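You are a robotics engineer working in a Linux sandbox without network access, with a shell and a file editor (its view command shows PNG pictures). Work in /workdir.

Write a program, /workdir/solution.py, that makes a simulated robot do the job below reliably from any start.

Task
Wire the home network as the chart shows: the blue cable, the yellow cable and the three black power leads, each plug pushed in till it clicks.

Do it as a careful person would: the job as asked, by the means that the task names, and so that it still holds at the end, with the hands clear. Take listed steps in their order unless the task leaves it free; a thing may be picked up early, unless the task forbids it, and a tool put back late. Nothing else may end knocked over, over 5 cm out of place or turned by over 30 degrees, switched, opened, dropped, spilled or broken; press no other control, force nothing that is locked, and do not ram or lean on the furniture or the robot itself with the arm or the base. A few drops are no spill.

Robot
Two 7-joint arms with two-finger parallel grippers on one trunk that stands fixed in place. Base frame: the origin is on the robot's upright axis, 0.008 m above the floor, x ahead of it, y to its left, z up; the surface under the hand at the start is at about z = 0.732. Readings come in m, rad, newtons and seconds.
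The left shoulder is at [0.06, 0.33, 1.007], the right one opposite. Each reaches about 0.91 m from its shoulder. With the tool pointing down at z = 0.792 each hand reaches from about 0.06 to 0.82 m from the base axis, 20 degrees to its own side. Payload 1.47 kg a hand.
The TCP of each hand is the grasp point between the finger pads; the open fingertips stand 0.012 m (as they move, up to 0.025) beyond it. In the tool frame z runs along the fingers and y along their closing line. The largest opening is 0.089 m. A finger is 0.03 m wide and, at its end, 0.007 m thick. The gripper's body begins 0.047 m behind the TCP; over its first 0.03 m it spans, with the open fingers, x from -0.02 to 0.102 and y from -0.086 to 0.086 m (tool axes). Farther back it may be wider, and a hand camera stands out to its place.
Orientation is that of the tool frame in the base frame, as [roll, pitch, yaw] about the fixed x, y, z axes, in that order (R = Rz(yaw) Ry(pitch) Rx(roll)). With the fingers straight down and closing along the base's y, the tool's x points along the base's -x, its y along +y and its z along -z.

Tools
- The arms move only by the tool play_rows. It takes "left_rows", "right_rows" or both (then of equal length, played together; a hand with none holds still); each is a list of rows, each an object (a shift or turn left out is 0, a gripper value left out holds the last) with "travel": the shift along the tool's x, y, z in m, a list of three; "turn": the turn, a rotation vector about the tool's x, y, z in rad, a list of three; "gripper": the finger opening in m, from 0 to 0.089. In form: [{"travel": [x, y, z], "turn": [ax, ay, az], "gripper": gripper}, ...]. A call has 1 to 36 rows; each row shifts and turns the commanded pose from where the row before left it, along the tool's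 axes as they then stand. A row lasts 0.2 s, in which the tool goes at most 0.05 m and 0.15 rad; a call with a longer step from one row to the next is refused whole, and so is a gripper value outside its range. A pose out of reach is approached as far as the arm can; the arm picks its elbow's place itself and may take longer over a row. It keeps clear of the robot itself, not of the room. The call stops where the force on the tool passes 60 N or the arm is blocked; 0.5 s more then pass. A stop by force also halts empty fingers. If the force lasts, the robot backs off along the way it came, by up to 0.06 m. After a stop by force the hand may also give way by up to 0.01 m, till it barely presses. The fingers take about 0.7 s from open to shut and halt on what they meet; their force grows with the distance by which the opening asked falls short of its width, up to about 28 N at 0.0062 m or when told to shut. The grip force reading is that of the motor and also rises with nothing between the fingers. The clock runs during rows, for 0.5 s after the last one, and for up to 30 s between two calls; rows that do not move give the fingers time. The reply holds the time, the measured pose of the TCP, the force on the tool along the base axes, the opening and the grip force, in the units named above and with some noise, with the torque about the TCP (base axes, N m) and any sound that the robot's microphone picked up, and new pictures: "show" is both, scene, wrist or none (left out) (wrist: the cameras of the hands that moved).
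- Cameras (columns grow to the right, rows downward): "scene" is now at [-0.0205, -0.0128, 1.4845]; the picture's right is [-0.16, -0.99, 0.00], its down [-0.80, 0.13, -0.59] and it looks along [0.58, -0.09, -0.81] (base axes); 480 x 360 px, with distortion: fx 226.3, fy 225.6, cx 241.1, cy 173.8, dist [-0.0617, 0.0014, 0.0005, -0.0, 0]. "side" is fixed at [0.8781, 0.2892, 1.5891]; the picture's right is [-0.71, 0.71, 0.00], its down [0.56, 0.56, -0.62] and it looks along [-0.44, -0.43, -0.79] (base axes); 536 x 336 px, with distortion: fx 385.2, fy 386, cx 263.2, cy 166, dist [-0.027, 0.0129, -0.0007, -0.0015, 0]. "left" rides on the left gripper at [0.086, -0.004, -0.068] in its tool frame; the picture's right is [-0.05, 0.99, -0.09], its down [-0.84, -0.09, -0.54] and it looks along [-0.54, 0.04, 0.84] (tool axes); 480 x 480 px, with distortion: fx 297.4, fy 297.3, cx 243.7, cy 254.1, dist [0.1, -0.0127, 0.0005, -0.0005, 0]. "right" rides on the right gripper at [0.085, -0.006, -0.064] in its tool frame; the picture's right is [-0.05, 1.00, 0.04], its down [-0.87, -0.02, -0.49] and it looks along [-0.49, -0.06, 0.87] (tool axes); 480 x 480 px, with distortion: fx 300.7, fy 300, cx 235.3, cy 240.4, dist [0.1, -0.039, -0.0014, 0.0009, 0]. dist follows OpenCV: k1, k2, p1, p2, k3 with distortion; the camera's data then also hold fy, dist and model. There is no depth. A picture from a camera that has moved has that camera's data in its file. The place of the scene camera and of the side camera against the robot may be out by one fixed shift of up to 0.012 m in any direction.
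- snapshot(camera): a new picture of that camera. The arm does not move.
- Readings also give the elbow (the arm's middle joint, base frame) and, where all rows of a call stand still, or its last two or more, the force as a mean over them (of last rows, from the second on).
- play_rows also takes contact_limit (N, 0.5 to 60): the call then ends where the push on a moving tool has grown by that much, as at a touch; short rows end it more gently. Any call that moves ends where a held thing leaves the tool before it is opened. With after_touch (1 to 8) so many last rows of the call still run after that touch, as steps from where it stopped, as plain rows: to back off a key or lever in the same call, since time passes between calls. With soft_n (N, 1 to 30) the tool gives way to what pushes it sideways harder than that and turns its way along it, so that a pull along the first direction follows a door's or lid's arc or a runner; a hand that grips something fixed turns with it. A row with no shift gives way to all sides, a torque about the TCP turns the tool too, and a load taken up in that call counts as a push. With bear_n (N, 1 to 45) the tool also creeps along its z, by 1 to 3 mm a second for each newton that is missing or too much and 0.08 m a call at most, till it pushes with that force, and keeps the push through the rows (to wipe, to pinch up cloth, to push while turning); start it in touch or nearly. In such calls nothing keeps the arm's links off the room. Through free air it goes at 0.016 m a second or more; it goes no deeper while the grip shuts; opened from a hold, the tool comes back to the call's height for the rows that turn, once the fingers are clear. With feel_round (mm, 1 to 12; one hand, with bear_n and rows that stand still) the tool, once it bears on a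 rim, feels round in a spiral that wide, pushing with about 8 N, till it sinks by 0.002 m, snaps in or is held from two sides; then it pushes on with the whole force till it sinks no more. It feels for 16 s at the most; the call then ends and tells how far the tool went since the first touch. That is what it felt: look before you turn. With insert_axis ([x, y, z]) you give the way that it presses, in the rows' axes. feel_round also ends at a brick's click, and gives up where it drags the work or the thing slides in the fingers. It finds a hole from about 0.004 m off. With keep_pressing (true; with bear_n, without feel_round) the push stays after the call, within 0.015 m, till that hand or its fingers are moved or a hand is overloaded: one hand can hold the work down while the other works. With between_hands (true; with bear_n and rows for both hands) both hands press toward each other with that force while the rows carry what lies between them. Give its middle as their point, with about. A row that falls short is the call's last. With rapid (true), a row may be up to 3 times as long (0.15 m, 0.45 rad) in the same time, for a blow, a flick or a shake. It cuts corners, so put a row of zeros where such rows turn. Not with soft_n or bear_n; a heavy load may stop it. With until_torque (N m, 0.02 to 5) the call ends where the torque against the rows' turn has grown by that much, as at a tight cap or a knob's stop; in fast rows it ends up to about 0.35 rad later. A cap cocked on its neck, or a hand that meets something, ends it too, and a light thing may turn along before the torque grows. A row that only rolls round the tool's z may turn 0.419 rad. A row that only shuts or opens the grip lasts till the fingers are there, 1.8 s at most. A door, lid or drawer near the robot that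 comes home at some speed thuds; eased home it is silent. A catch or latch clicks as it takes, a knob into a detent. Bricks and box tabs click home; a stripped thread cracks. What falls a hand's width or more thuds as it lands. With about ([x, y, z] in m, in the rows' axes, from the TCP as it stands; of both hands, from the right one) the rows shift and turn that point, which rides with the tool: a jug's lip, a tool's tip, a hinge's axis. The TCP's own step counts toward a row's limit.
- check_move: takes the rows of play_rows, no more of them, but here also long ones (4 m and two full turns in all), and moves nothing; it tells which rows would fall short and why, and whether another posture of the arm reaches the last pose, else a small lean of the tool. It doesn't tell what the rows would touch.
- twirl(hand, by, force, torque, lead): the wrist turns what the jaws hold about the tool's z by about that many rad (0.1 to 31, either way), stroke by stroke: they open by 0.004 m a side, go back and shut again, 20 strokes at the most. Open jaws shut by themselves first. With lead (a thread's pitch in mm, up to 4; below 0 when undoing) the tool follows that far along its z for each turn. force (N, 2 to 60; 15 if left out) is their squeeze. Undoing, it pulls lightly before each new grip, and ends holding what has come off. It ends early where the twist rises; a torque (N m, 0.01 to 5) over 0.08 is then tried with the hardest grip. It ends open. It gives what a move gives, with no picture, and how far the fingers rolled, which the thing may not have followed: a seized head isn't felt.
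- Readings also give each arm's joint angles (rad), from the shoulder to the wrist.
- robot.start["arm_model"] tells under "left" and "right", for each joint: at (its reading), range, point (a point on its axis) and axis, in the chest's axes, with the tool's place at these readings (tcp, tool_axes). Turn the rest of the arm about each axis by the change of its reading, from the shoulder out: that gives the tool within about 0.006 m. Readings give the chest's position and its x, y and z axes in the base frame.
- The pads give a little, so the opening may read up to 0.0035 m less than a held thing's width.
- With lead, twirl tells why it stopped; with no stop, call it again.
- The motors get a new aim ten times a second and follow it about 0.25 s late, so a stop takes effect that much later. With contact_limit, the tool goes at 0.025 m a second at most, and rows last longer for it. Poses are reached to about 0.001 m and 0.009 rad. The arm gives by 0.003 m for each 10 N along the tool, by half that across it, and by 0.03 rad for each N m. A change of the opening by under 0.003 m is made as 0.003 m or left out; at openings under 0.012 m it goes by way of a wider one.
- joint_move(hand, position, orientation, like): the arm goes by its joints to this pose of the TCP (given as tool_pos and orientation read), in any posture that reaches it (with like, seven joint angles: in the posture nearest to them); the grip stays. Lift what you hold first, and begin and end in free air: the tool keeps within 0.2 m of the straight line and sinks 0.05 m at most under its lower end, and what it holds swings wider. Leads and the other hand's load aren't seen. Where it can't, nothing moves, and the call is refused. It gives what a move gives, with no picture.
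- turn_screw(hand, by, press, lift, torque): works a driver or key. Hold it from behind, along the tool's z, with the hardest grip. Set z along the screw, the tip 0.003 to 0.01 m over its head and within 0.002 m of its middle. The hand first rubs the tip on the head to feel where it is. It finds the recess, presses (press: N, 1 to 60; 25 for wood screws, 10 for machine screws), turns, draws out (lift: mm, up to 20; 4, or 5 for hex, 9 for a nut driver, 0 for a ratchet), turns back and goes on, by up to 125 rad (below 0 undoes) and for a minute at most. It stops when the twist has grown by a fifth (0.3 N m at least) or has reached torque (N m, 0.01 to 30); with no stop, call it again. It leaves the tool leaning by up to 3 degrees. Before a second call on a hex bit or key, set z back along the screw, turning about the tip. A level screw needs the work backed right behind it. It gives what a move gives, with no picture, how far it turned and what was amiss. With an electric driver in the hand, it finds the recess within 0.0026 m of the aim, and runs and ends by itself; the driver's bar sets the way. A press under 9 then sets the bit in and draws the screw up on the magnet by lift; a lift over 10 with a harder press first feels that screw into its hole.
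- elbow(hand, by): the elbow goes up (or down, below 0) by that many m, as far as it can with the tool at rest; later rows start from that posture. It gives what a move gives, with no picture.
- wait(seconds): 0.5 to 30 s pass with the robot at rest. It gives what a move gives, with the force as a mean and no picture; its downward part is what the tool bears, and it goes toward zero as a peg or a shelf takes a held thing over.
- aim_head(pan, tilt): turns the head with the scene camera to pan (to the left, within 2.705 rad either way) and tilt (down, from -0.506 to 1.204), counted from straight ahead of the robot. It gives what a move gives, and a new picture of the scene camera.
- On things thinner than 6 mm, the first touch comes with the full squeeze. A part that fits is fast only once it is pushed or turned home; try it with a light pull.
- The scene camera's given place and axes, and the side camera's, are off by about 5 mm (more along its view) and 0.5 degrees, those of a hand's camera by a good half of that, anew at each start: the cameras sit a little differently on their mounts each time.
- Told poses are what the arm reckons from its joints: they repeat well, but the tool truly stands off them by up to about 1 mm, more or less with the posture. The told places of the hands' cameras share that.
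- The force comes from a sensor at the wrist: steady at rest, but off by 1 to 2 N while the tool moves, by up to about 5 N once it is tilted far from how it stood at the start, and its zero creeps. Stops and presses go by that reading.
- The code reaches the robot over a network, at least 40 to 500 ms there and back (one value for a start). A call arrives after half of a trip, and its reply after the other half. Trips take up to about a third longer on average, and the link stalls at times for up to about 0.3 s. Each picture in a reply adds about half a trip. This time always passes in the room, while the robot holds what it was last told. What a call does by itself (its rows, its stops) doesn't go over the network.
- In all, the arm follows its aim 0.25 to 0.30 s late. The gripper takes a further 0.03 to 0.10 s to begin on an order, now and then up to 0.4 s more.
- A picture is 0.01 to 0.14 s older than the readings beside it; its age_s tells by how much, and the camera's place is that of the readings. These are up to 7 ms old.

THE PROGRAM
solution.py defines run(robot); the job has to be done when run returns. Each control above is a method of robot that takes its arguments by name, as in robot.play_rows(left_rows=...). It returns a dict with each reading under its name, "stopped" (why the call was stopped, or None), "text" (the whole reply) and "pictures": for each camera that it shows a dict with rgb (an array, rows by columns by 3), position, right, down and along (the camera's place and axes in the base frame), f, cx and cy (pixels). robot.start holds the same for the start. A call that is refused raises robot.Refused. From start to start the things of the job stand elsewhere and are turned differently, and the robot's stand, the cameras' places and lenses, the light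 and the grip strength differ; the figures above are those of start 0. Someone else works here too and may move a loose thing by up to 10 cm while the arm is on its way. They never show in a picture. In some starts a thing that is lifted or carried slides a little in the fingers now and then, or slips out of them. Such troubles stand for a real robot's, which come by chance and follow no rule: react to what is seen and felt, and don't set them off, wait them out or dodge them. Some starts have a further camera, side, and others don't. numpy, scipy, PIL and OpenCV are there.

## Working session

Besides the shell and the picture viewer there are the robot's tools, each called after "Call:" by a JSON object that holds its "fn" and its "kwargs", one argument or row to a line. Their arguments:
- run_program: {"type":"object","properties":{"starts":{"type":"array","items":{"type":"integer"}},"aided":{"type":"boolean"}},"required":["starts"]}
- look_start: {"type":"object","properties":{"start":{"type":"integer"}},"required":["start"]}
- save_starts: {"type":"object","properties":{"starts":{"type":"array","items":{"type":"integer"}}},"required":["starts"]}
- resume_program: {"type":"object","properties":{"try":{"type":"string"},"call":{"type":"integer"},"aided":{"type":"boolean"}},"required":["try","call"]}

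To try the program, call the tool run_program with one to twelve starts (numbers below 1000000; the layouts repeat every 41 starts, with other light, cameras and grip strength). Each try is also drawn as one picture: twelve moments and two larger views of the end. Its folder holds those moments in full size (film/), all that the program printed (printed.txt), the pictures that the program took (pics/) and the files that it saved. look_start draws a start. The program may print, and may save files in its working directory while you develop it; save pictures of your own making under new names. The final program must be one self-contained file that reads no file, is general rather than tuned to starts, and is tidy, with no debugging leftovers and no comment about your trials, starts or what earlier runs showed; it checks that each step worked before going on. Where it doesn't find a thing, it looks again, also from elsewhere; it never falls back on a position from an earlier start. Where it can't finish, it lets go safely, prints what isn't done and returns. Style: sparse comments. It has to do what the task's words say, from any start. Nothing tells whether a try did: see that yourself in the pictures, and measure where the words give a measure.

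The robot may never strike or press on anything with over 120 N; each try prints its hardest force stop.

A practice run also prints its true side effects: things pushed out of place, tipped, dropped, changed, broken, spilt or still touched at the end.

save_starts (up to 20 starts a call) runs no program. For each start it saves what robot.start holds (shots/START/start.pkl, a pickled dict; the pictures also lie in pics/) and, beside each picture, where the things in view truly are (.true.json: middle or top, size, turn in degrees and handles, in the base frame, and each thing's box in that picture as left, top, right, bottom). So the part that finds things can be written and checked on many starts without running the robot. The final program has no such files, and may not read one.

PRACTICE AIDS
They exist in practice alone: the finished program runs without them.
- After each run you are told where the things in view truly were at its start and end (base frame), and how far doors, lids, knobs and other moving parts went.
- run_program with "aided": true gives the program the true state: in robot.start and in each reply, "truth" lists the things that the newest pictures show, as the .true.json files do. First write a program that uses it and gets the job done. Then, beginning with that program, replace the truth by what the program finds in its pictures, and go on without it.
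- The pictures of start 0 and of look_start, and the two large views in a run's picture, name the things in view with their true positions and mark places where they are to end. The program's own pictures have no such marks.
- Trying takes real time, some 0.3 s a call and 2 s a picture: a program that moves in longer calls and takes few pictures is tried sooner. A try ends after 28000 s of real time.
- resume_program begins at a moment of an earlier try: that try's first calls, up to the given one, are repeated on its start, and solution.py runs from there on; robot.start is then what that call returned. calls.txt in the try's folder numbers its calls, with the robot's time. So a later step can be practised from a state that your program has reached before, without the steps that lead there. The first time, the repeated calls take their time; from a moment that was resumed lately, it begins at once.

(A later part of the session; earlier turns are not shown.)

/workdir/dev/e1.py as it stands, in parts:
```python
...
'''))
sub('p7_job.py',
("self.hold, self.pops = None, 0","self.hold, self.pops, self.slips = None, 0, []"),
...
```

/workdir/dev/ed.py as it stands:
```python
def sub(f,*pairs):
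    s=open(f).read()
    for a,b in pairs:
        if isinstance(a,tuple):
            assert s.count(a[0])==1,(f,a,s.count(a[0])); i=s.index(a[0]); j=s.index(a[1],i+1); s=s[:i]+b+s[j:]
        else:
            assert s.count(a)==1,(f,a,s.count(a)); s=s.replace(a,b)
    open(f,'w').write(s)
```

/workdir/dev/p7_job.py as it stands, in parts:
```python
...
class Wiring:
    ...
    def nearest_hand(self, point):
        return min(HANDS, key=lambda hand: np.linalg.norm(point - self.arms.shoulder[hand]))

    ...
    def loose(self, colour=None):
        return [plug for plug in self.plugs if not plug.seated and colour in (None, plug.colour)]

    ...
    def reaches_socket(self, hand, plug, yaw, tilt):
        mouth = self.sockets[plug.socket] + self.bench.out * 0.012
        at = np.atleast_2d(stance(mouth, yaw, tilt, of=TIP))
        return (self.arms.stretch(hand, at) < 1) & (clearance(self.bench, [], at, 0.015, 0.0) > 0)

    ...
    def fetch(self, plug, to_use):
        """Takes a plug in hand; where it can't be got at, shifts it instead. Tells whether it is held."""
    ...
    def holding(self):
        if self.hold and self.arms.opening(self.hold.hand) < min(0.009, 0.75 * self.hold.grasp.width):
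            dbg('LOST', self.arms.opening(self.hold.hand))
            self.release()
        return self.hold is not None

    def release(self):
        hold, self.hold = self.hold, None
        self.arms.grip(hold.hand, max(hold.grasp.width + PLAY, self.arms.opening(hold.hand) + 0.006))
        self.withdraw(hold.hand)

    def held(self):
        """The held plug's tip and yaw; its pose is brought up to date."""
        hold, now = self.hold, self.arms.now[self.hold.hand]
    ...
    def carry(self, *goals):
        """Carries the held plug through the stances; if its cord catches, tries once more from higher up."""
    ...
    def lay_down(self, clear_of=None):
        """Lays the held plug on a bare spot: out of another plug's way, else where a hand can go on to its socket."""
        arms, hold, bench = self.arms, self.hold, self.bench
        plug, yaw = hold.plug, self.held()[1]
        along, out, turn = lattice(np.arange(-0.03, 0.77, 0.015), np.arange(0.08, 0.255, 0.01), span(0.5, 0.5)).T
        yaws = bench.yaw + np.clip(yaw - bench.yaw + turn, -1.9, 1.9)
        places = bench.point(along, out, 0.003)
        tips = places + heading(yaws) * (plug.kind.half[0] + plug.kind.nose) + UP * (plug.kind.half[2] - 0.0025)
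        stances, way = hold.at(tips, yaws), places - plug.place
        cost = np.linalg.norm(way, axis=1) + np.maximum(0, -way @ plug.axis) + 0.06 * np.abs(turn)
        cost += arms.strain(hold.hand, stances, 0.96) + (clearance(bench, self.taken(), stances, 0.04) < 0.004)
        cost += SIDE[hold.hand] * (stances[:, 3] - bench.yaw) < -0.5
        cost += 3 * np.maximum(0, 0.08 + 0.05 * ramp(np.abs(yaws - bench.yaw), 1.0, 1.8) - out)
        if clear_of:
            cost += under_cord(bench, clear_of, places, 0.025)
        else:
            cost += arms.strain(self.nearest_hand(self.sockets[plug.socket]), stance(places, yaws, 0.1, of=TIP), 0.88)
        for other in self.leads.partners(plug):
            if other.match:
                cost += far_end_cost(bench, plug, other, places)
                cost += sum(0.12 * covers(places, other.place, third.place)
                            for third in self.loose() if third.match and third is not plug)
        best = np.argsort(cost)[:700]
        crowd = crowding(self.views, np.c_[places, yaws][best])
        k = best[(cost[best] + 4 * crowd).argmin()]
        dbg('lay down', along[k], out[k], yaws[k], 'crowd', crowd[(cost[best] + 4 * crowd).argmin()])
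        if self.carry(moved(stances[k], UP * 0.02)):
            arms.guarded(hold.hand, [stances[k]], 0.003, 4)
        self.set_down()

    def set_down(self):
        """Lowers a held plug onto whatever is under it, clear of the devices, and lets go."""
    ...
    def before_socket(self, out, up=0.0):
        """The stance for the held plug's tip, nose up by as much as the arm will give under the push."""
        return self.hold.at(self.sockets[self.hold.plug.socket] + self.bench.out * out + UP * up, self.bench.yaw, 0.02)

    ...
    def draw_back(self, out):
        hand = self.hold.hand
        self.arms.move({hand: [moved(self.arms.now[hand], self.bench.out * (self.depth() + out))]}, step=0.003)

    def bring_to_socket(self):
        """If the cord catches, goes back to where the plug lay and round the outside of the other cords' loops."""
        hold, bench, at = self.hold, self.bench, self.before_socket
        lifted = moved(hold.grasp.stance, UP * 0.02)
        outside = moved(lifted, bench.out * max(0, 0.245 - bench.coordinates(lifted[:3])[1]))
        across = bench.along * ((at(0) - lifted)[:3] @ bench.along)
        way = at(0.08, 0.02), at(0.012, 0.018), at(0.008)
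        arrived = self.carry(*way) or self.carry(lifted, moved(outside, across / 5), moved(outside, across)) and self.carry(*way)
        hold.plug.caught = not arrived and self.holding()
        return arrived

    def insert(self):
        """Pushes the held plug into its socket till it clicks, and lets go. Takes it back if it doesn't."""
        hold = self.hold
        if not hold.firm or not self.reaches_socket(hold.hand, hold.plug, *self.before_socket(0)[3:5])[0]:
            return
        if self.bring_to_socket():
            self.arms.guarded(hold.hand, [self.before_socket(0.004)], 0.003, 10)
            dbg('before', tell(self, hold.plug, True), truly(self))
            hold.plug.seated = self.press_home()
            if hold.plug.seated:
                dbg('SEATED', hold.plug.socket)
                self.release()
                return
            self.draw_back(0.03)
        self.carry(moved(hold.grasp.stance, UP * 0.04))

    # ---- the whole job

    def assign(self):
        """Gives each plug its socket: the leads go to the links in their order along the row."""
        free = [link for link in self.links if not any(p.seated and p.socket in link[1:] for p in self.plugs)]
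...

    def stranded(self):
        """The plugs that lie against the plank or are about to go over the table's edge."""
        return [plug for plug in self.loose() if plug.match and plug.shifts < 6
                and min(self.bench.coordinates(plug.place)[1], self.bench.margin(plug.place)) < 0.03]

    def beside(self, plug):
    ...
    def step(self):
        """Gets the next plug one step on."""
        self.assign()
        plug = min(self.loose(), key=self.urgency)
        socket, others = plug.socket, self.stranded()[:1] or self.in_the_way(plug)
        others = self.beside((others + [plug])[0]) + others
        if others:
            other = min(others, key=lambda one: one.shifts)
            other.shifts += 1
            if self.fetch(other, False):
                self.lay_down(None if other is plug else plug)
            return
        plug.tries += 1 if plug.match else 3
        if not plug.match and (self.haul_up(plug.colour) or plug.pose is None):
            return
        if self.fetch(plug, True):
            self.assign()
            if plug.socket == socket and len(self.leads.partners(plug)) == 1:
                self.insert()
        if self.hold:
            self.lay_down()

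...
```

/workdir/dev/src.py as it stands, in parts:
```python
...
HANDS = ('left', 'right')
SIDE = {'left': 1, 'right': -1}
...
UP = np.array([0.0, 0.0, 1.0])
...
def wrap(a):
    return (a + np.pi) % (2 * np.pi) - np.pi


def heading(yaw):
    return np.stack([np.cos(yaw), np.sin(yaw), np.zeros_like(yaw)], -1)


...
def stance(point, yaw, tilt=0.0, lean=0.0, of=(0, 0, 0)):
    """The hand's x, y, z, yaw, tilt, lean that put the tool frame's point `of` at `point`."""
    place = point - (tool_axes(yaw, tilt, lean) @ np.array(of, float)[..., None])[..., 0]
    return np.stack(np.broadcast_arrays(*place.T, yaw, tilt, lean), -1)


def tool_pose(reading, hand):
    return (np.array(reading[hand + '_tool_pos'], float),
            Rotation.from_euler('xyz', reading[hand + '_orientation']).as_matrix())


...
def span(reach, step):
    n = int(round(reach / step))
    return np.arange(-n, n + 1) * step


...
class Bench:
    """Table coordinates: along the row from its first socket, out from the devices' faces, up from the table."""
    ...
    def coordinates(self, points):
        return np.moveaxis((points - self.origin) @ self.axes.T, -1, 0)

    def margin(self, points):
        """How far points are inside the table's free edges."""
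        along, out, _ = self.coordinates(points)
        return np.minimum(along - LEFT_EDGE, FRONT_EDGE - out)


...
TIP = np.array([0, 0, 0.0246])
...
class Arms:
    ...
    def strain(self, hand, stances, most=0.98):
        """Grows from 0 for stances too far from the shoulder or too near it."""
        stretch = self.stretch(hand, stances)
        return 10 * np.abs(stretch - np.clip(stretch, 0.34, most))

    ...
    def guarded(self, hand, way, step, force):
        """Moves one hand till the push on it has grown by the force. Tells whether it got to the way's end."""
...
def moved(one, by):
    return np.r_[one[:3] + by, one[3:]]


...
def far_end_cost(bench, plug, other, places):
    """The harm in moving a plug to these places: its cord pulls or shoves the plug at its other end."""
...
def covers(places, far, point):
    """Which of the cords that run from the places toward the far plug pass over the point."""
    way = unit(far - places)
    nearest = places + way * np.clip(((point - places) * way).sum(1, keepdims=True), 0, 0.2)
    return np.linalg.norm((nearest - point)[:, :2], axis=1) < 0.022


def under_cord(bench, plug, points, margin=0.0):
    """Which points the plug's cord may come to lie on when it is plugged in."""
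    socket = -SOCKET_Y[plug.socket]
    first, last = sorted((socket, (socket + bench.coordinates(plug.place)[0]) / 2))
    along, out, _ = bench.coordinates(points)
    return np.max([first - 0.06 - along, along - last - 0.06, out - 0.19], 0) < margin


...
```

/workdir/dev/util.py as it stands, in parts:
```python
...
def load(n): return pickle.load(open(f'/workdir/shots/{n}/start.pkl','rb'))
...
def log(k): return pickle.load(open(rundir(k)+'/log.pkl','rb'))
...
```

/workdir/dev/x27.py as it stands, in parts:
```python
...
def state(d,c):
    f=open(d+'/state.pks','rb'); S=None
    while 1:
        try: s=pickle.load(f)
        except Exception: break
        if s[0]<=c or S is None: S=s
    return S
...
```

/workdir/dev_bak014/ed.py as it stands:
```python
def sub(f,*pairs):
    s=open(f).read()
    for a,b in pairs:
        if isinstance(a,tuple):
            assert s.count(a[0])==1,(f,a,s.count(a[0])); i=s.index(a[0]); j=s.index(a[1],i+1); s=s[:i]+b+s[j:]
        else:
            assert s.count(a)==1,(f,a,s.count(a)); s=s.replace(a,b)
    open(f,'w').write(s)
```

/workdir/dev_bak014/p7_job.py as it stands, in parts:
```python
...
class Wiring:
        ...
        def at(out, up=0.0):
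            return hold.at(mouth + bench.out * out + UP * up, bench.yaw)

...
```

```bash
cd /workdir/dev; ./w.sh 022_start121 | cut -c1-200 | head -40; ./w.sh 022_start129 | cut -c1-200 | head -30; cat x31.py; tail -3 /tmp/a.txt
```

```text
 JOINT_MOVE JOINT_MOVE MIX MIX MIX MIX MIX MIX JOINT_MOVE
c29 S r a5(577,7,5,-80)->7 g0/.034 END PAIRS1 lay(615,80,-59 c0.00)
c54 S l u8(-29,285,7,114)->4 g0/.052 lay(-30,200,110 c0.00) JOINT_MOVE
c75 S l a0(24,321,7,-84)!->8 NONE JOINT_MOVE
c85 S r l7(493,182,7,-84)->2 g0/.000 lay(570,190,-85 c0.00) JOINT_MOVE
c106 F r a1(567,109,7,-125)->6 g1/.037 short0.0017 spare0.0017 lay(645,170,-106 c0.00) SNAG LOST MIX JOINT_MOVE
c127 F r a1(592,107,7,-103)->6 g1/.041 p14:1 OK JOINT_MOVE
c149 S l a0(203,320,7,-95)!->8 NONE JOINT_MOVE
c159 S r a5(456,32,7,16)!->7 ERR 0.7 -0.8 0.3 -179 t90 g0/.000 lay(570,80,18 c0.00) JOINT_MOVE
c180 F l a4(108,68,7,80)!->5 ERR 0.8 0.5 0.3 -179 t90 g1/.000 p14:8 OK JOINT_MOVE haul
c202 F r a0(353,156,7,103)!->8 NONE JOINT_MOVE haul
c212 F r a0(353,156,7,103)!->8 NONE JOINT_MOVE
c222 F l a2(-29,127,7,73)->0 g1/.000 p14:10 OK JOINT_MOVE
c243 F l l6(131,212,7,95)->1 g1/.109 short0.0039 spare0.0002 p14:11 OK JOINT_MOVE
c264 S l a0(112,184,7,99)->8 g0/.005 END lay(120,230,93 c0.00) JOINT_MOVE
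c283 F l l7(410,214,7,-103)->2 SHORT SHORT g0/.007 SHORT shortinf spare-1.0000 SHORT JOINT_MOVE JOINT_MOVE
c300 F r l7(410,215,7,-103)->2 g0/.003 short0.0009 spare-0.0016 END lay(360,250,-100 c0.00)
c319 F l l7(359,248,7,-99)->2 g0/.000 short0.0006 spare-0.0009 END lay(285,200,-99 c0.01) JOINT_MOVE JOINT_MOVE
c340 F l l7(287,191,7,-65)->2 g1/.054 p14:1 F12:12 OK JOINT_MOVE JOINT_MOVE
c365 F r a5(584,69,7,1)!->7 ERR -0.1 -0.7 0.3 179 t90 g1/.000 p14:1 F12:8 OK JOINT_MOVE
c389 F r a3(617,132,7,-84)->9 g1/.000 p14:8 OK JOINT_MOVE
c411 F r u9(514,260,7,-91)->10 g1/.015 p14:10 OK
c431 F l u8(84,179,7,91)->4 g1/.073 p14:12 OK JOINT_MOVE
c452 S l a0(189,320,7,-99)!->8 NONE JOINT_MOVE
c462 S l a0(27,320,7,-88)!->8 NONE JOINT_MOVE haul
c472 F r a0(27,320,7,-88)!->8 NONE JOINT_MOVE JOINT_MOVE haul
c483 F r a0(27,320,7,-88)!->8 NONE JOINT_MOVE haul
c493 F r a0(27,320,7,-88)!->8 NONE JOINT_MOVE haul
c503 F r a0(27,320,7,-88)!->8 NONE JOINT_MOVE
 JOINT_MOVE JOINT_MOVE MIX MIX MIX MIX MIX MIX JOINT_MOVE JOINT_MOVE
c30 S l a4(58,20,5,76)->8 g0/.000 END PAIRS1 lay(15,120,92 c0.00) JOINT_MOVE
c57 F r a1(557,72,7,-92)->6 g0/.000 lay(555,110,-88 c0.00) JOINT_MOVE JOINT_MOVE
c78 S r a5(606,27,7,-69)->9 g0/.000 END lay(630,130,-72 c0.00) JOINT_MOVE JOINT_MOVE
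c99 F r a1(556,110,7,-92)->6 g1/.000 p14:3 R9:4 B17:7 OK JOINT_MOVE
c121 F l a4(13,120,7,91)->5 g1/.002 p14:8 OK JOINT_MOVE JOINT_MOVE
c143 F l a2(84,172,7,106)->8 g1/.012 p14:5 R9:9 OK JOINT_MOVE
c164 F l a0(-14,58,7,102)->0 g1/.000 p14:6 R9:9 OK JOINT_MOVE
c186 F l l6(81,209,7,46)->1 g1/.000 p14:7 R9:8 B17:12 OK JOINT_MOVE JOINT_MOVE haul SHORT pinch0.0 JOINT_MOVE JOINT_MOVE haul SHORT pinch0.0 JOINT_MOVE JOINT_MOVE
c246 F r a3(565,144,7,-96)!->7 ERR 1.2 0.6 0.6 175 t90 g1/.000 p14:3 R9:4 B17:8 OK JOINT_MOVE JOINT_MOVE
c270 F r a5(650,155,7,-118)!->9 ERR 1.9 0.5 0.6 -179 t90 g1/.000 p14:3 R9:4 B17:8 OK JOINT_MOVE JOINT_MOVE
c294 F r u9(574,233,7,-88)->10 ERR -2.3 -0.3 2.3 4 t90 g1/.000 p14:-1 F12:1 F12:-2 F12:1 R9:1 B17:1 B22:2 B26:2 R12:2 B24:2 B31:4 R19:3 B38:10 B45:17 lay(570,190,-81 c0.00) JOINT_MOVE JOINT_MOVE
c341 F r u9(566,187,7,-51)->10 g1/.000 p14:4 R9:6 B17:6 B22:7 B26:11 OK JOINT_MOVE JOINT_MOVE
c367 S l u8(148,292,7,91)->4 g0/.000 lay(150,250,99 c0.00) JOINT_MOVE JOINT_MOVE
c388 F l u8(149,249,7,95)->4 g1/.008 p14:11 OK JOINT_MOVE JOINT_MOVE haul SHORT pinch0.0 JOINT_MOVE JOINT_MOVE haul SHORT pinch0.0 JOINT_MOVE JOINT_MOVE haul SHORT pinch0.0 JOINT_MOVE JOINT_MOVE haul 
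# detection regression: weakest true / strongest false per survey
import sys,importlib; from x27 import *
import src
from multiprocessing import Pool
CASES=[('022_start121',74),('022_start121',148),('022_start121',126),('022_start121',450),('021_start121',92),('021_start120',218),('021_start120',28),('021_start112',28),('022_start129',28),('022_start117',178),('022_start117',261),('022_start117',412),('022_start130',28),('022_start130',303),('022_start101',28),('022_start101',200),('022_start83',28),('022_start108',243),('022_start120',375),('022_start112',116)]
def one(a):
    run,c=a; d='/workdir/runs/'+run; L=log2(d); b,V=survey_views(d,L,c); o=''
    last=max(i for i in range(c+1) if 'survey' in L[i][0] and L[i][2]['pictures'])
    T=[t for i in range(last-5,last+1) for t in L[i][2].get('truth') or [] if 'plug' in t['name']]
    for col in KINDS:
        P=[np.array(t['centre']) for t in T if col in t['name']]
        F=find_plugs(V,col,b.grid(*SEARCHES[0][1:]))
        ok=[any(np.linalg.norm(p-f.place)<0.009 for p in P) for f in F]
        tr=[f.match for f,k in zip(F,ok) if k]; fa=[f.match for f,k in zip(F,ok) if not k and b.margin(f.place)>0]
        o+=' | %d %2d/%2d'%(len(tr),100*min(tr+[.99]),100*max(fa+[0]))
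    return run[-8:]+':%3d'%c+o
if __name__=='__main__':
    print('\n'.join(Pool(2).map(one,CASES)))
start108:243 | 2 80/33 | 0 99/ 0 | 2 80/ 0
start120:375 | 1 86/24 | 0 99/20 | 1 86/ 0
start112:116 | 4 72/21 | 2 56/ 0 | 2 78/ 0
```

```bash
cd /workdir/dev; for r in ../runs/02[0-2]_start*; do n=$(basename $r); ./w.sh $n | grep -E ' u8\(' | sed 's/ JOINT_MOVE//g' | cut -c1-130 | sed "s/^/${n#0} /"; done | sed 's/_start/:/' | grep ' F ' | head -70
```

```text
21:106 c348 F l u8(132,270,7,96)->4 SHORT g1/.000 p14:8 R9:12 OK SHORT
21:109 c249 F l u8(145,266,7,89)->4 g1/.000 p14:12 OK
21:112 c299 F l u8(104,189,7,111)->4 g1/.045 short0.0032 spare0.0002 SNAG SNAG lay(120,80,37 c0.00)
21:112 c322 F l u8(99,128,7,81)->4 g1/.135 tow0.0937/0.1829 pinch0.0
21:112 c340 F l u8(100,127,7,81)->4 g0/.042 lay(105,190,84 c0.00) SNAG SNAG
21:112 c361 F l u8(87,154,7,111)->4 g1/.020 p14:-0 F12:11 OK
21:113 c297 F l u8(134,280,7,114)->4 g1/.000 p14:3 F12:3 R9:6 B17:6 B22:10 OK
21:115 c274 F l u8(142,281,7,87)->4 g1/.000 <thud> STOP:n row 6 (left hand): the held thing left  SNAG LOST
21:115 c293 F l u8(152,241,7,76)->4 g1/.000 p14:5 R9:12 OK
21:116 c356 F l u8(137,275,7,94)->4 g1/.000 p14:4 F12:6 R9:7 B17:7 B22:7
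21:127 c322 F l u8(92,228,7,118)->4 SHORT g1/.000 p14:1 F12:6 R9:6 B17:6 B22:6
22:101 c292 F l u8(139,263,7,90)->4 g1/.000 p14:7 R9:12 OK
22:108 c325 F l u8(110,207,7,86)->4 g0/.014 lay(135,250,81 c0.00)
22:108 c345 F l u8(136,248,7,87)->4 g1/.000 p14:6 R9:6 B17:6 B22:11 OK
22:110 c279 F l u8(118,281,7,106)->4 g1/.000 p14:5 R9:7 B17:8 B22:8 B26:12 OK
22:112 c366 F l u8(112,214,7,127)->4 g1/.081 short0.0037 spare0.0002 p14:3 F12:9 OK
22:117 c412 F l u8(81,142,7,88)->4 g0/.036 lay(105,200,95 c0.00) SNAG SNAG
22:117 c436 F l u8(92,152,7,107)->4 ERR -0.2 -0.2 2.9 -8 t83 g1/.062 SNAG SNAG SNAG SNAG lay(120,220,99 c0.00) SNAG SNAG
22:117 c469 F l u8(102,184,7,96)->4 g0/.024 tow0.1191/0.0099 pinch0.004
22:117 c491 F l u8(244,208,7,62)->4 g1/.000 p14:5 R9:6 B17:6 B22:7 B26:12 OK
22:118 c301 F l u8(111,254,7,116)->4 g1/.051 p14:4 R9:5 B17:6 B22:10 OK
22:120 c475 F l u8(137,241,7,93)->4 g1/.004 p14:5 R9:7 B17:7 B22:8 B26:12 OK
22:121 c431 F l u8(84,179,7,91)->4 g1/.073 p14:12 OK
22:129 c388 F l u8(149,249,7,95)->4 g1/.008 p14:11 OK haul SHORT pinch0.0 haul SHORT pinch0.0 haul SHORT pinch0.0 haul SHORT pinch0.0
22:130 c274 F l u8(95,155,7,83)->4 g1/.072 short0.0036 spare0.0001 SNAG SNAG SNAG SNAG lay(105,200,87 c0.00)
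22:130 c303 F l u8(110,166,7,94)->4 g1/.038 tow0.1268/0.0242 pinch0.0039
22:130 c325 F l u8(206,155,7,60)->4 g0/.058 lay(165,210,65 c0.00)
22:130 c344 F l u8(163,209,7,64)->4 g1/.046 p14:5 R9:6 B17:6 B22:11 OK
22:83 c364 F l u8(115,105,7,58)->4 SHORT g1/.000 p14:13 OK SHORT
22:84 c280 F l u8(134,259,7,97)->4 g1/.000 p14:10 R9:12 OK
```

```bash
cd /workdir/dev; for s in 022_start130 022_start117 022_start112; do echo $s; ./w.sh $s | sed 's/ JOINT_MOVE//g' | grep -E ' (u8|u9|l6|l7)\(' | cut -c1-110; done; cat x26.py | head -30
```

```text
022_start130
c49 S r l7(408,174,7,-85)->2 g0/.011 lay(405,220,-81 c0.05)
c136 F l l6(-29,195,7,64)->1 g1/.000 p14:10 OK
c185 F r l7(410,219,7,-92)->2 g1/.000 p14:8 R9:10 B17:13 OK
c251 F r u9(652,271,7,-89)->10 g1/.000 p14:6 R9:7 B17:12 OK
c274 F l u8(95,155,7,83)->4 g1/.072 short0.0036 spare0.0001 SNAG SNAG SNAG SNAG lay(105,200,87 c0.00)
c303 F l u8(110,166,7,94)->4 g1/.038 tow0.1268/0.0242 pinch0.0039
c325 F l u8(206,155,7,60)->4 g0/.058 lay(165,210,65 c0.00)
c344 F l u8(163,209,7,64)->4 g1/.046 p14:5 R9:6 B17:6 B22:11 OK
022_start117
c29 S l u8(83,289,5,96)->4 g0/.000 lay(90,210,98 c0.00)
c49 S l l7(384,167,7,-102)->2 ERR -3.6 0.9 -0.6 0 t88 g0/.023 lay(555,160,-96 c0.00)
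c154 F l l6(118,115,7,73)->1 g1/.000 p14:8 R9:8 B17:8 B22:13 OK
c201 S l u8(99,170,7,88)->4 g0/.005 lay(90,220,93 c0.00)
c245 F l l7(411,170,7,-98)->2 ERR -3.5 1.8 0.4 -1 t90 g0/.000 STOP:n row 1 (left hand): the held thing left  s
c261 F l l7(402,169,7,-91)->2 ERR -4.0 1.6 2.5 0 t90 g1/.174 p14:-2 F12:0 F12:0 F12:-0 lay(405,120,-86 c0.00)
c294 F l l7(406,119,7,-83)->2 g1/.000 p14:5 R9:6 B17:6 B22:11 OK
c365 F r u9(587,238,7,-87)->10 g1/.000 STOP:n row 4 (right hand): the held thing left SNAG LOST
c386 F r u9(595,230,7,-83)->10 g1/.000 p14:0 F12:7 R9:7 B17:7 B22:12 OK
c412 F l u8(81,142,7,88)->4 g0/.036 lay(105,200,95 c0.00) SNAG SNAG
c436 F l u8(92,152,7,107)->4 ERR -0.2 -0.2 2.9 -8 t83 g1/.062 SNAG SNAG SNAG SNAG lay(120,220,99 c0.00) SNAG S
c469 F l u8(102,184,7,96)->4 g0/.024 tow0.1191/0.0099 pinch0.004
c491 F l u8(244,208,7,62)->4 g1/.000 p14:5 R9:6 B17:6 B22:7 B26:12 OK
022_start112
c174 S l u8(-3,188,7,108)->4 g0/.000 lay(120,150,113 c0.00)
c215 S l u8(108,149,7,100)->4 g0/.002 lay(150,250,101 c0.00)
c235 F l l6(9,234,7,85)->1 g1/.000 p14:11 OK
c255 F l l7(405,234,7,-105)->2 g0/.005 lay(360,190,-101 c0.04)
c276 F l l7(370,194,7,-82)->2 g1/.000 p14:5 R9:12 OK
c299 F r u9(662,117,7,-86)->10 g1/.005 p14:2 F12:12 OK
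c366 F l u8(112,214,7,127)->4 g1/.081 short0.0037 spare0.0002 p14:3 F12:9 OK
import sys; from util import *; from src import *
def first_log(d,n=30):
    f=open(d+'/log.pks','rb'); out=[]
    for i in range(n):
        try: e=pickle.load(f)
        except Exception: break
        for c,p in e[2]['pictures'].items(): e[2]['pictures'][c]=Lazy(p)
        out.append(e)
    return out
best={}
for d in sorted(glob.glob('/workdir/runs/0[12]*_start*')):
    if os.path.exists(d+'/state.pks'): best[int(d.split('start')[1].split('_')[0])%41]=d
ims=[]
for k in sorted(best):
    d=best[k]; S=pickle.load(open(d+'/state.pks','rb')); L=first_log(d); b=Bench(S[1],S[2]); shift=S[5]
    idx=[i for i in range(len(L)) if 'survey' in L[i][0] and L[i][2]['pictures']][:4]
    if not idx: continue
    views=[View(L[i][2],h,shift[h]) for i in idx for h in L[i][2]['pictures']]
    px=0.0014
    g=b.point(np.arange(-0.13,0.81,px)[None],np.arange(-0.02,0.32,px)[:,None],0.004); tot=0; W=0
    for v in views:
        im=v.at(v.masked(v.rgb),g); w=np.isfinite(im[...,0])/np.linalg.norm(g-v.eye,axis=2)**40
        tot=tot+np.nan_to_num(im)*w[...,None]; W=W+w
    im=np.clip(tot/np.maximum(W,1e-9)[...,None],0,255).astype(np.uint8)
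    ims.append(lab(cv2.resize(im,None,fx=.55,fy=.55,interpolation=cv2.INTER_AREA),k))
print(sorted(best)); save('a',tile(ims,4))
```

```bash
cd /workdir/dev; cat > x32.py <<'E'
from util import *; from src import *
best={}
for d in sorted(glob.glob('/workdir/runs/0[12]*_start*')):
    if os.path.exists(d+'/state.pks'): best[int(d.split('start')[1].split('_')[0])%41]=d
for k in sorted(best):
    S=pickle.load(open(best[k]+'/state.pks','rb')); b=Bench(S[1],S[2]); o='%2d %s'%(k,best[k][-12:])
    for p in S[8][6:]:
        if p['pose'] is None: o+=' | none'; continue
        s,d,_=b.coordinates(p['pose'][:3])*1000; y=wrap(p['pose'][3]-b.yaw)
        m=b.margin(p['pose'][:3]-0.08*heading(p['pose'][3]))*1000
        o+=' | %4d %3d %4d b%4d'%(s,d,np.degrees(y),m)
    print(o)
E
python3 x32.py; python3 x26.py
```

```text
 0 s/016_start0 |   37 230  129 b 133 |  463 153  -87 b 157 |  114 284  125 b  75 |  681 248 -110 b  92
 1 /022_start83 |    3 213   62 b  63 |  433 209  -76 b  83 |  124 -44   32 b 278 |  589 259 -147 b 120
 2 /022_start84 |   18 286   86 b  21 |  436 194  -59 b  78 |   24 250   82 b  52 |  610 190  -67 b  91
 3 s/014_start3 |  117 281  108 b  56 |  546 214  -82 b  88 |  -59 220   93 b  96 |  533 277 -105 b  57
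 4 021_start127 |   41 196   54 b  69 |  448 232  -65 b  46 |   74 255   95 b  66 |  671 218  -91 b  97
 5 s/016_start5 |   90 209   75 b  83 |  527 208  -81 b  92 |  -16 259   98 b  65 |  581 249  -89 b  62
 6 022_start129 |   81 209   46 b  47 |  446 273  -51 b -10 |  -25 253   91 b  61 |  573 234  -88 b  76
 7 022_start130 |  -26 205   75 b  87 |  408 174  -85 b 131 |   52 258   90 b  55 |  654 271  -89 b  40
 9 s/015_start9 |  131 207   97 b 115 |  569 182  -90 b 131 |   15 169   85 b 137 |  604 252 -101 b  76
10 /015_start10 |   31 235   67 b  46 |  452 159  -78 b 138 |  138 288  104 b  45 |  688 274  -48 b -13
11 /016_start11 |  173 207   80 b  92 |  603 200  -76 b  94 |  -39 269  106 b  66 |  542 296  -61 b -20
12 /015_start12 |  125 201  102 b 128 |  529 265 -126 b  95 |   89 278   72 b   9 |  669 228  -54 b  38
13 /014_start13 |  135 220   92 b  95 |  570 170  -72 b 118 |  -46 222   88 b  88 |  550 264 -106 b  71
14 /014_start14 |  -10  88   83 b 178 |  404 222 -115 b 125 |   25 231   83 b  71 |  627 218  -96 b 103
15 /016_start15 |   -5 264  144 b 114 |  371 230 -121 b 124 |  -15  85   36 b 141 |  531 195  -98 b 129
16 /018_start16 |   33 150   55 b 117 |  453 211  -83 b  92 |  -41 214   70 b  72 |  535 199 -116 b 150
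17 /018_start17 |  -35 264   81 b  36 |  374 257  -53 b   7 |  -14 218   92 b  98 |  584 206  -91 b 107
18 /015_start18 |  146 162  125 b 197 |  546 196 -136 b 174 |  135 264   58 b   6 |  703 246  -87 b  63
19 022_start101 |  -25 162   90 b 151 |  400 164 -107 b 172 |  135 263   90 b  51 |  716 267  -47 b  -8
20 /016_start20 |  -25 125  109 b 159 |  387 163 -111 b 178 |  -19 254   94 b  65 |  560 303 -111 b  38
21 /016_start21 |  -41 193   87 b 115 |  394 137  -77 b 157 |  170 279   95 b  40 |  746 159  -88 b 151
22 /016_start22 |   22 231   92 b  84 |  448 267  -99 b  57 |    2 166   84 b 138 |  601 223  -95 b  96
23 /018_start23 |   -4 202   91 b 111 |  424 164  -62 b 112 |  175 287  113 b  57 |  756 306 -100 b  20
24 021_start106 |   29 105  114 b 211 |  444 123 -109 b 216 |  135 218   62 b  57 |  696 263 -121 b  91
25 /017_start25 |   30 258  121 b  97 |  436 276  -95 b  44 |   34 175   39 b  75 |  523 203 -133 b 164
26 022_start108 |   19 244   75 b  49 |  457 253  -92 b  63 |  150 306  102 b  23 |  731 169  -74 b 121
27 021_start109 |   -1 238  130 b 126 |  396 226 -112 b 118 |  153 269  108 b  68 |  707 258  -45 b  -1
28 022_start110 |   26 237   76 b  57 |  456 192  -69 b  93 |  152 266   76 b  27 |  732 204  -65 b  75
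29 /015_start29 |   73 247   68 b  35 |  511 251  -96 b  70 |   67 266   91 b  47 |  664 299  -85 b   6
30 022_start112 |   10 235   82 b  66 |  443 241 -101 b  87 |   -6 186  108 b 151 |  578 145 -105 b 188
31 021_start113 |   84 239  110 b 101 |  510 218 -106 b 118 |  137 280  129 b  82 |  695 224  -61 b  51
32 /018_start32 |  -41  92   64 b 140 |  373 224  -96 b  96 |  -44 182   61 b  91 |  536 252  -88 b  59
33 021_start115 |  -56 233   91 b  81 |  380 214  -88 b  96 |   44 272   53 b  -6 |  602 272 -115 b  75
34 021_start116 |    6 126   75 b 167 |  429 123  -63 b 153 |   21 264   57 b   4 |  586 216  -85 b  89
35 022_start117 |  -47  89   70 b 137 |  383 167 -102 b 162 |   83 289   96 b  31 |  679 253  -98 b  71
36 022_start118 |  -31 241  108 b  97 |  393 273 -104 b  60 |  148 276   93 b  42 |  718 211 -108 b 126
37 /015_start37 |   13  36   76 b 200 |  405 223 -121 b 132 |   38 266   88 b  44 |  640 282  -91 b  33
38 022_start120 |  187 157   90 b 156 |  597  35  -55 b 232 |  -12 168   71 b 119 |  562 181  -78 b 115
39 022_start121 |   56 228   99 b  97 |  493 182  -88 b 128 |  -29 285  114 b  60 |  563 237  -84 b  68
40 /018_start40 |   28 271  136 b  98 |  423 283  -96 b  38 |  127 294  110 b  46 |  709 192  -99 b 134
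[0, 1, 2, 3, 4, 5, 6, 7, 9, 10, 11, 12, 13, 14, 15, 16, 17, 18, 19, 20, 21, 22, 23, 24, 25, 26, 27, 28, 29, 30, 31, 32, 33, 34, 35, 36, 37, 38, 39, 40]
```

View /workdir/v/a.png

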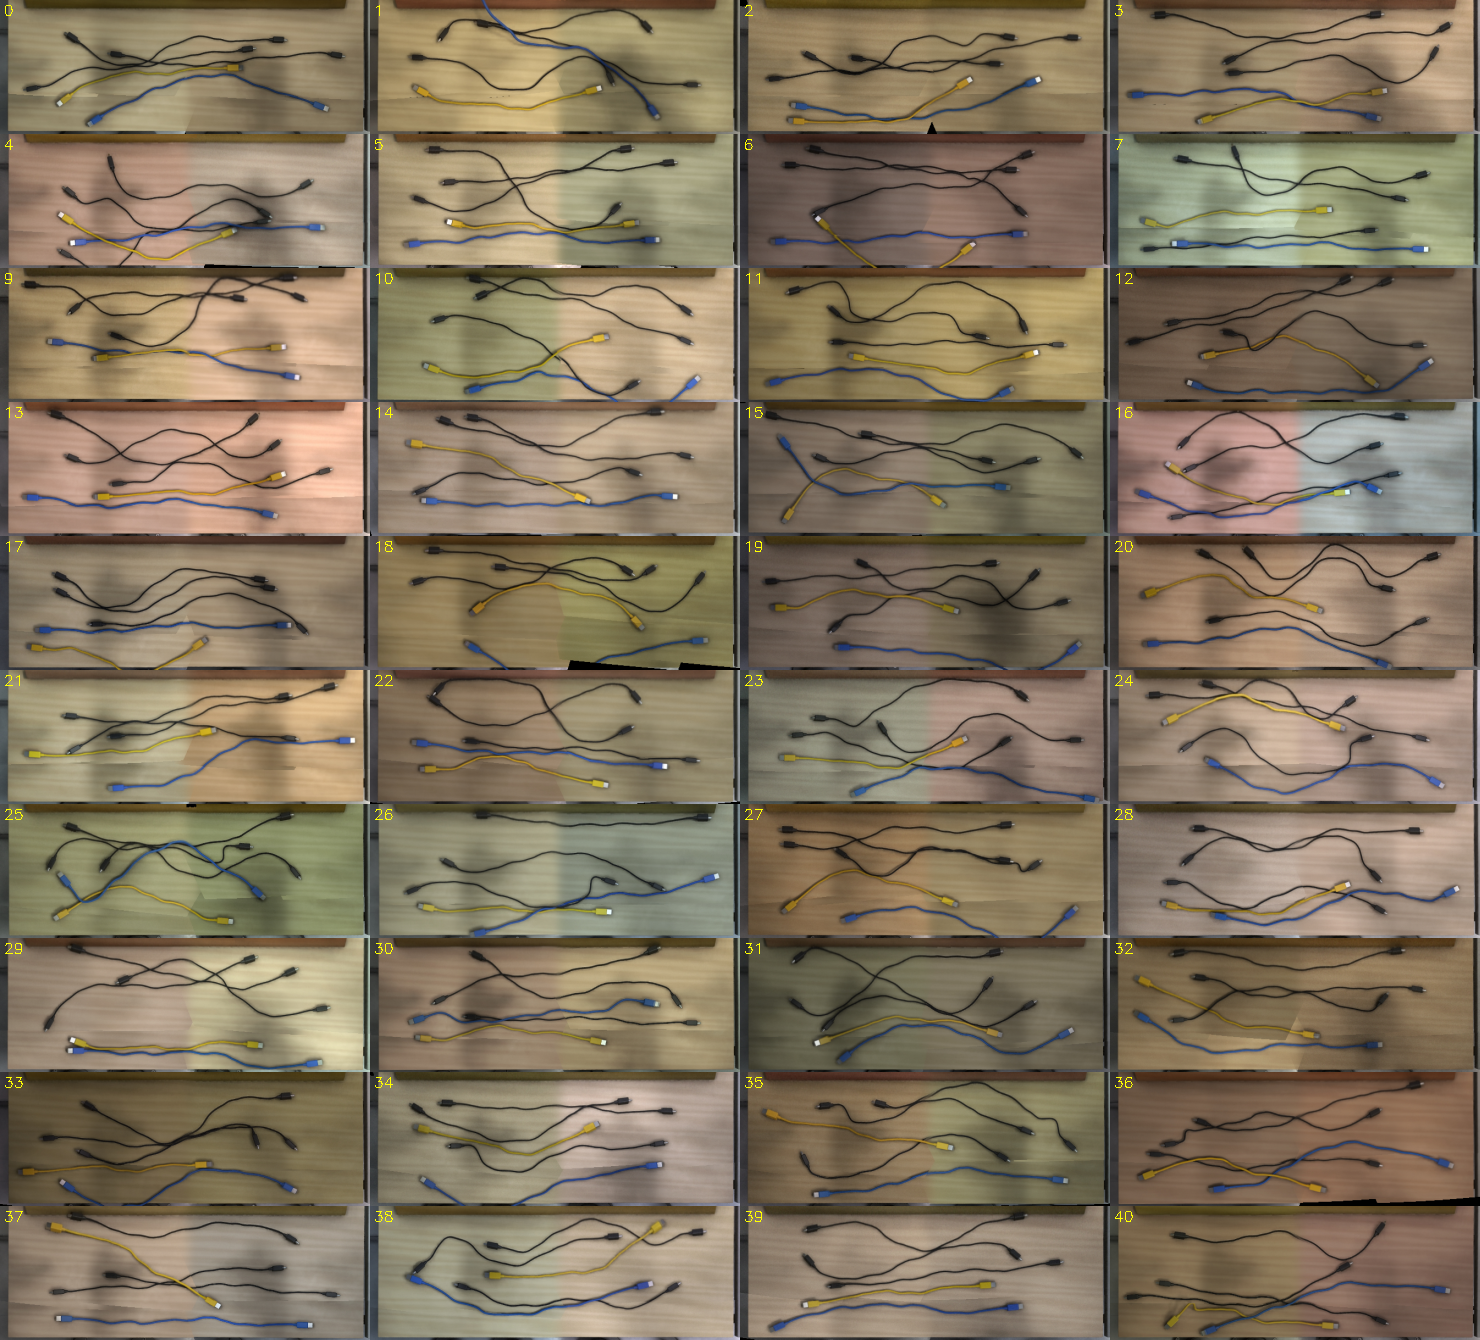

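```bash
cd /workdir/dev; cat > /tmp/e.py <<'E'
from ed import sub
sub('p7_job.py',
(("    def bring_to_socket(self):", "    def insert(self):"), ""),
("""        hold = self.hold
        if not hold.firm or not self.reaches_socket(hold.hand, hold.plug, *self.before_socket(0)[3:5])[0]:
            return
        if self.bring_to_socket():
            self.arms.guarded(hold.hand, [self.before_socket(0.004)], 0.003, 10)
""", """        hold, at = self.hold, self.before_socket
        if not hold.firm or not self.reaches_socket(hold.hand, hold.plug, *at(0)[3:5])[0]:
            return
        if self.carry(at(0.08, 0.02), at(0.012, 0.018), at(0.008)):
            self.arms.guarded(hold.hand, [at(0.004)], 0.003, 10)
"""),
("""            self.draw_back(0.03)
        self.carry(moved(hold.grasp.stance, UP * 0.04))
""", """            self.draw_back(0.03)
            self.carry(moved(hold.grasp.stance, UP * 0.04))
        elif self.holding():
            hold.plug.caught = True
            self.carry(moved(hold.grasp.stance, UP * 0.02))
            self.set_down()
"""),
("""    def stranded(self):
        \"\"\"The plugs that lie against the plank or are about to go over the table's edge.\"\"\"
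        return [plug for plug in self.loose() if plug.match and plug.shifts < 6
                and min(self.bench.coordinates(plug.place)[1], self.bench.margin(plug.place)) < 0.03]
""", """    def stranded(self, first):
        \"\"\"The plugs that lie against the plank, or may go over the table's edge by themselves or as the first moves.\"\"\"
        def at_risk(plug):
            hangs = self.bench.margin(plug.place - TAIL * plug.axis) < 0.012 and plug in self.leads.partners(first)
            return hangs or self.bench.coordinates(plug.place)[1] < 0.03 or self.bench.margin(plug.place) < 0.016
        return [plug for plug in self.loose() if plug.match and plug.shifts < 6 and at_risk(plug)]

    def looped_in(self, plug):
        \"\"\"Whether a network plug lies within the loop of the other network cable.\"\"\"
        loop = [other for other in self.plugs if other.colour not in ('black', plug.colour)]
        return (plug.colour != 'black' and all(other.seated for other in loop)
                and any(under_cord(self.bench, other, plug.place, 0.005) for other in loop))
"""),
("self.stranded()[:1] or", "self.stranded(plug)[:1] or"),
("""        if self.fetch(plug, True):
""", """        plug.caught |= plug.tries == 1 and self.looped_in(plug)
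        if self.fetch(plug, True):
"""),
("np.arange(0.08, 0.255, 0.01), span(0.5, 0.5)", "np.arange(0.08, 0.265, 0.01), span(0.5, 0.5)"),
("""        if clear_of:
            cost += under_cord(bench, clear_of, places, 0.025)
        else:
            cost += arms.strain(self.nearest_hand(self.sockets[plug.socket]), stance(places, yaws, 0.1, of=TIP), 0.88)
        for other in self.leads.partners(plug):
            if other.match:
                cost += far_end_cost(bench, plug, other, places)
                cost += sum(0.12 * covers(places, other.place, third.place)
                            for third in self.loose() if third.match and third is not plug)
""", """        tails, next_hand = places - TAIL * heading(yaws), self.nearest_hand(self.sockets[plug.socket])
        cost += 5 * np.maximum(0, 0.03 - bench.margin(tails)) + 0.1 * (SIDE[next_hand] * (yaws - bench.yaw) < -0.4)
        if clear_of:
            cost += under_cord(bench, clear_of, places, 0.025)
        else:
            cost += arms.strain(next_hand, stance(places, yaws, 0.1, of=TIP), 0.88)
        partners = [other for other in self.leads.partners(plug) if other.match]
        cost += sum(far_end_cost(bench, plug, other, places) for other in partners)
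        for far in [tails] + [other.place for other in partners]:
            cost += sum(0.1 * covers(places, far, one.place) for one in self.loose() if one.match and one is not plug)
"""),
)
E
PYTHONPATH=. python3 /tmp/e.py; grep -n "haul\|cord\|pinch\|SHORT" ../runs/022_start129/dbg.txt | head -12 | cut -c1-260
```

```text
136:[c210 t516 r720] haul yellow [0.056 0.296 0.003] 0.5
137:[c214 t524 r726] cord [0.061 0.301 0.014] 0.02 0.6241
138:[c216 t531 r731] SHORT left hand out of reach, approached as far as the arm can: row 1 (row 1: the arm would meet the robot's body; short by 0.003 m and 0.0 rad)
139:[c218 t533 r732] pinch 0.0 0.0391 [0.4 0.1 0.2]
145:[c228 t554 r752] haul yellow [0.054 0.296 0.003] 0.5
146:[c232 t562 r758] cord [0.059 0.301 0.002] -2.2837 0.3806
147:[c234 t567 r761] SHORT left hand out of reach, approached as far as the arm can: row 2 (row 2: the arm would meet the robot's body; short by 0.004 m and 0.0 rad)
148:[c236 t569 r762] pinch 0.0 0.0384 [0.4 0.  0.4]
250:[c410 t1055 r1366] haul yellow [0.054 0.296 0.003] 0.5
251:[c414 t1062 r1372] cord [0.059 0.301 0.004] -2.2837 0.3926
252:[c416 t1068 r1375] SHORT left hand out of reach, approached as far as the arm can: row 2 (row 2: the arm would meet the robot's body; short by 0.003 m and 0.0 rad)
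253:[c418 t1069 r1376] pinch 0.0 0.0378 [0.2 0.2 0.2]
```

```bash
cd /workdir/dev; cat > x33.py <<'E'
from util import *; from src import *
import re
rows=[]
for d in sorted(glob.glob('/workdir/runs/02[0-2]_start*')):
    if not os.path.exists(d+'/state.pks'): continue
    f=open(d+'/log.pks','rb'); sh=None; i=-1
    while True:
        try: e=pickle.load(f); i+=1
        except Exception: break
        r=e[2]
        if sh is None: sh={h:np.add(r['chest position'],r['arm_model'][h]['point'][0]) for h in HANDS}
        for h in HANDS:
            if h+'_rows' in e[3] and ('pick' in e[0] or 'drag' in e[0]) and 'look_cl' not in e[0]:
                p,R=tool_pose(r,h); down=R[:,2]; arm=p-0.15*down-sh[h]; al=arm@down
                st=np.hypot(al,np.sqrt(arm@arm-al*al)-0.076)/0.628
                if "robot's body" in r['text'] or e[0].endswith('pick/grip') and st<0.38: rows.append((round(st,3),d[-12:],i,h,e[0][-25:],np.round(p-sh[h],3),np.round(r[h+'_elbow'][2]-sh[h][2],2),"BODY"*("robot's body" in r['text'])))
for r in sorted(rows,key=lambda r:r[0]): print(*r)
E
python3 x33.py
```

```text
0.203 022_start129 452 left haul_up/drag/guarded [ 0.192 -0.037 -0.195] 0.23 BODY
0.204 022_start129 434 left haul_up/drag/guarded [ 0.193 -0.035 -0.195] 0.23 BODY
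0.205 022_start129 216 left haul_up/drag/guarded [ 0.193 -0.037 -0.195] 0.23 BODY
0.205 022_start129 234 left haul_up/drag/guarded [ 0.193 -0.035 -0.195] 0.23 BODY
0.205 022_start129 416 left haul_up/drag/guarded [ 0.193 -0.035 -0.196] 0.23 BODY
0.206 022_start129 470 left haul_up/drag/guarded [ 0.193 -0.034 -0.197] 0.23 BODY
0.263 022_start130 167 left gged_step/fetch/pick/grip [ 0.212  0.007 -0.232] 0.28 
0.276 021_start117 37 left gged_step/fetch/pick/grip [ 0.22  -0.007 -0.245] 0.29 
0.276 022_start117 38 left gged_step/fetch/pick/grip [ 0.219 -0.007 -0.246] 0.29 
0.298 021_start109 258 left gged_step/fetch/pick/grip [ 0.22  -0.079 -0.239] 0.28 
0.305 /022_start84 36 left gged_step/fetch/pick/grip [ 0.242 -0.056 -0.233] 0.23 
0.315 /022_start83 225 left gged_step/fetch/pick/grip [ 0.221 -0.116 -0.247] 0.22 
0.318 021_start127 37 left gged_step/fetch/pick/grip [ 0.193 -0.168 -0.233] 0.28 
0.319 021_start115 283 left gged_step/fetch/pick/grip [ 0.207 -0.112 -0.246] 0.29 
0.322 021_start127 307 right gged_step/fetch/pick/grip [ 0.233 -0.119 -0.233] 0.26 
0.325 021_start109 237 right gged_step/fetch/pick/grip [ 0.26   0.029 -0.24 ] 0.24 
0.33 022_start129 375 left gged_step/fetch/pick/grip [ 0.206 -0.13  -0.229] 0.29 
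0.332 021_start113 306 left gged_step/fetch/pick/grip [ 0.223 -0.087 -0.239] 0.29 
0.336 021_start113 163 left gged_step/fetch/pick/grip [ 0.258 -0.033 -0.241] 0.29 
0.336 021_start115 123 left gged_step/fetch/pick/grip [ 0.246  0.093 -0.248] 0.27 
0.34 021_start106 337 right gged_step/fetch/pick/grip [ 0.253 -0.097 -0.235] 0.27 
0.341 021_start109 139 left gged_step/fetch/pick/grip [ 0.245  0.07  -0.238] 0.29 
0.342 021_start115 262 right gged_step/fetch/pick/grip [ 0.24   0.109 -0.248] 0.29 
0.342 022_start101 273 right gged_step/fetch/pick/grip [ 0.233 -0.137 -0.249] 0.19 
0.342 022_start110 264 right gged_step/fetch/pick/grip [ 0.254  0.087 -0.239] 0.29 
0.342 /022_start83 323 right gged_step/fetch/pick/grip [ 0.254 -0.073 -0.243] 0.29 
0.344 021_start127 215 left gged_step/fetch/pick/grip [ 0.254 -0.107 -0.234] 0.27 
0.345 021_start120 294 right gged_step/fetch/pick/grip [ 0.29   0.085 -0.234] 0.29 
0.345 021_start127 240 right gged_step/fetch/pick/grip [ 0.226  0.152 -0.233] 0.28 
0.348 021_start115 301 left gged_step/fetch/pick/grip [ 0.245 -0.115 -0.248] 0.29 
0.349 022_start101 252 right gged_step/fetch/pick/grip [ 0.193 -0.156 -0.247] 0.25 
0.349 022_start120 360 right gged_step/fetch/pick/grip [ 0.275 -0.041 -0.238] 0.26 
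0.351 021_start127 81 right gged_step/fetch/pick/grip [ 0.277 -0.019 -0.233] 0.28 
0.353 022_start130 145 left gged_step/fetch/pick/grip [ 0.282  0.022 -0.235] 0.26 
0.355 /022_start83 348 right gged_step/fetch/pick/grip [ 0.247 -0.124 -0.247] 0.27 
0.357 022_start129 194 left gged_step/fetch/pick/grip [ 0.28  -0.06  -0.232] 0.24 
0.357 022_start129 396 left gged_step/fetch/pick/grip [ 0.25  -0.132 -0.232] 0.29 
0.36 /022_start83 250 right gged_step/fetch/pick/grip [ 0.219  0.169 -0.248] 0.29 
0.362 021_start115 83 left gged_step/fetch/pick/grip [ 0.291 -0.042 -0.245] 0.29 
0.362 022_start130 260 right gged_step/fetch/pick/grip [ 0.287  0.012 -0.235] 0.28 
0.364 021_start113 286 right gged_step/fetch/pick/grip [ 0.286  0.027 -0.242] 0.27 
0.364 022_start110 238 right gged_step/fetch/pick/grip [ 0.274 -0.094 -0.238] 0.24 
0.364 /022_start83 58 right gged_step/fetch/pick/grip [ 0.265  0.088 -0.243] 0.29 
0.367 021_start127 100 right gged_step/fetch/pick/grip [ 0.259  0.009 -0.226] 0.29 
0.368 021_start127 118 right gged_step/fetch/pick/grip [ 0.289  0.046 -0.233] 0.27 
```

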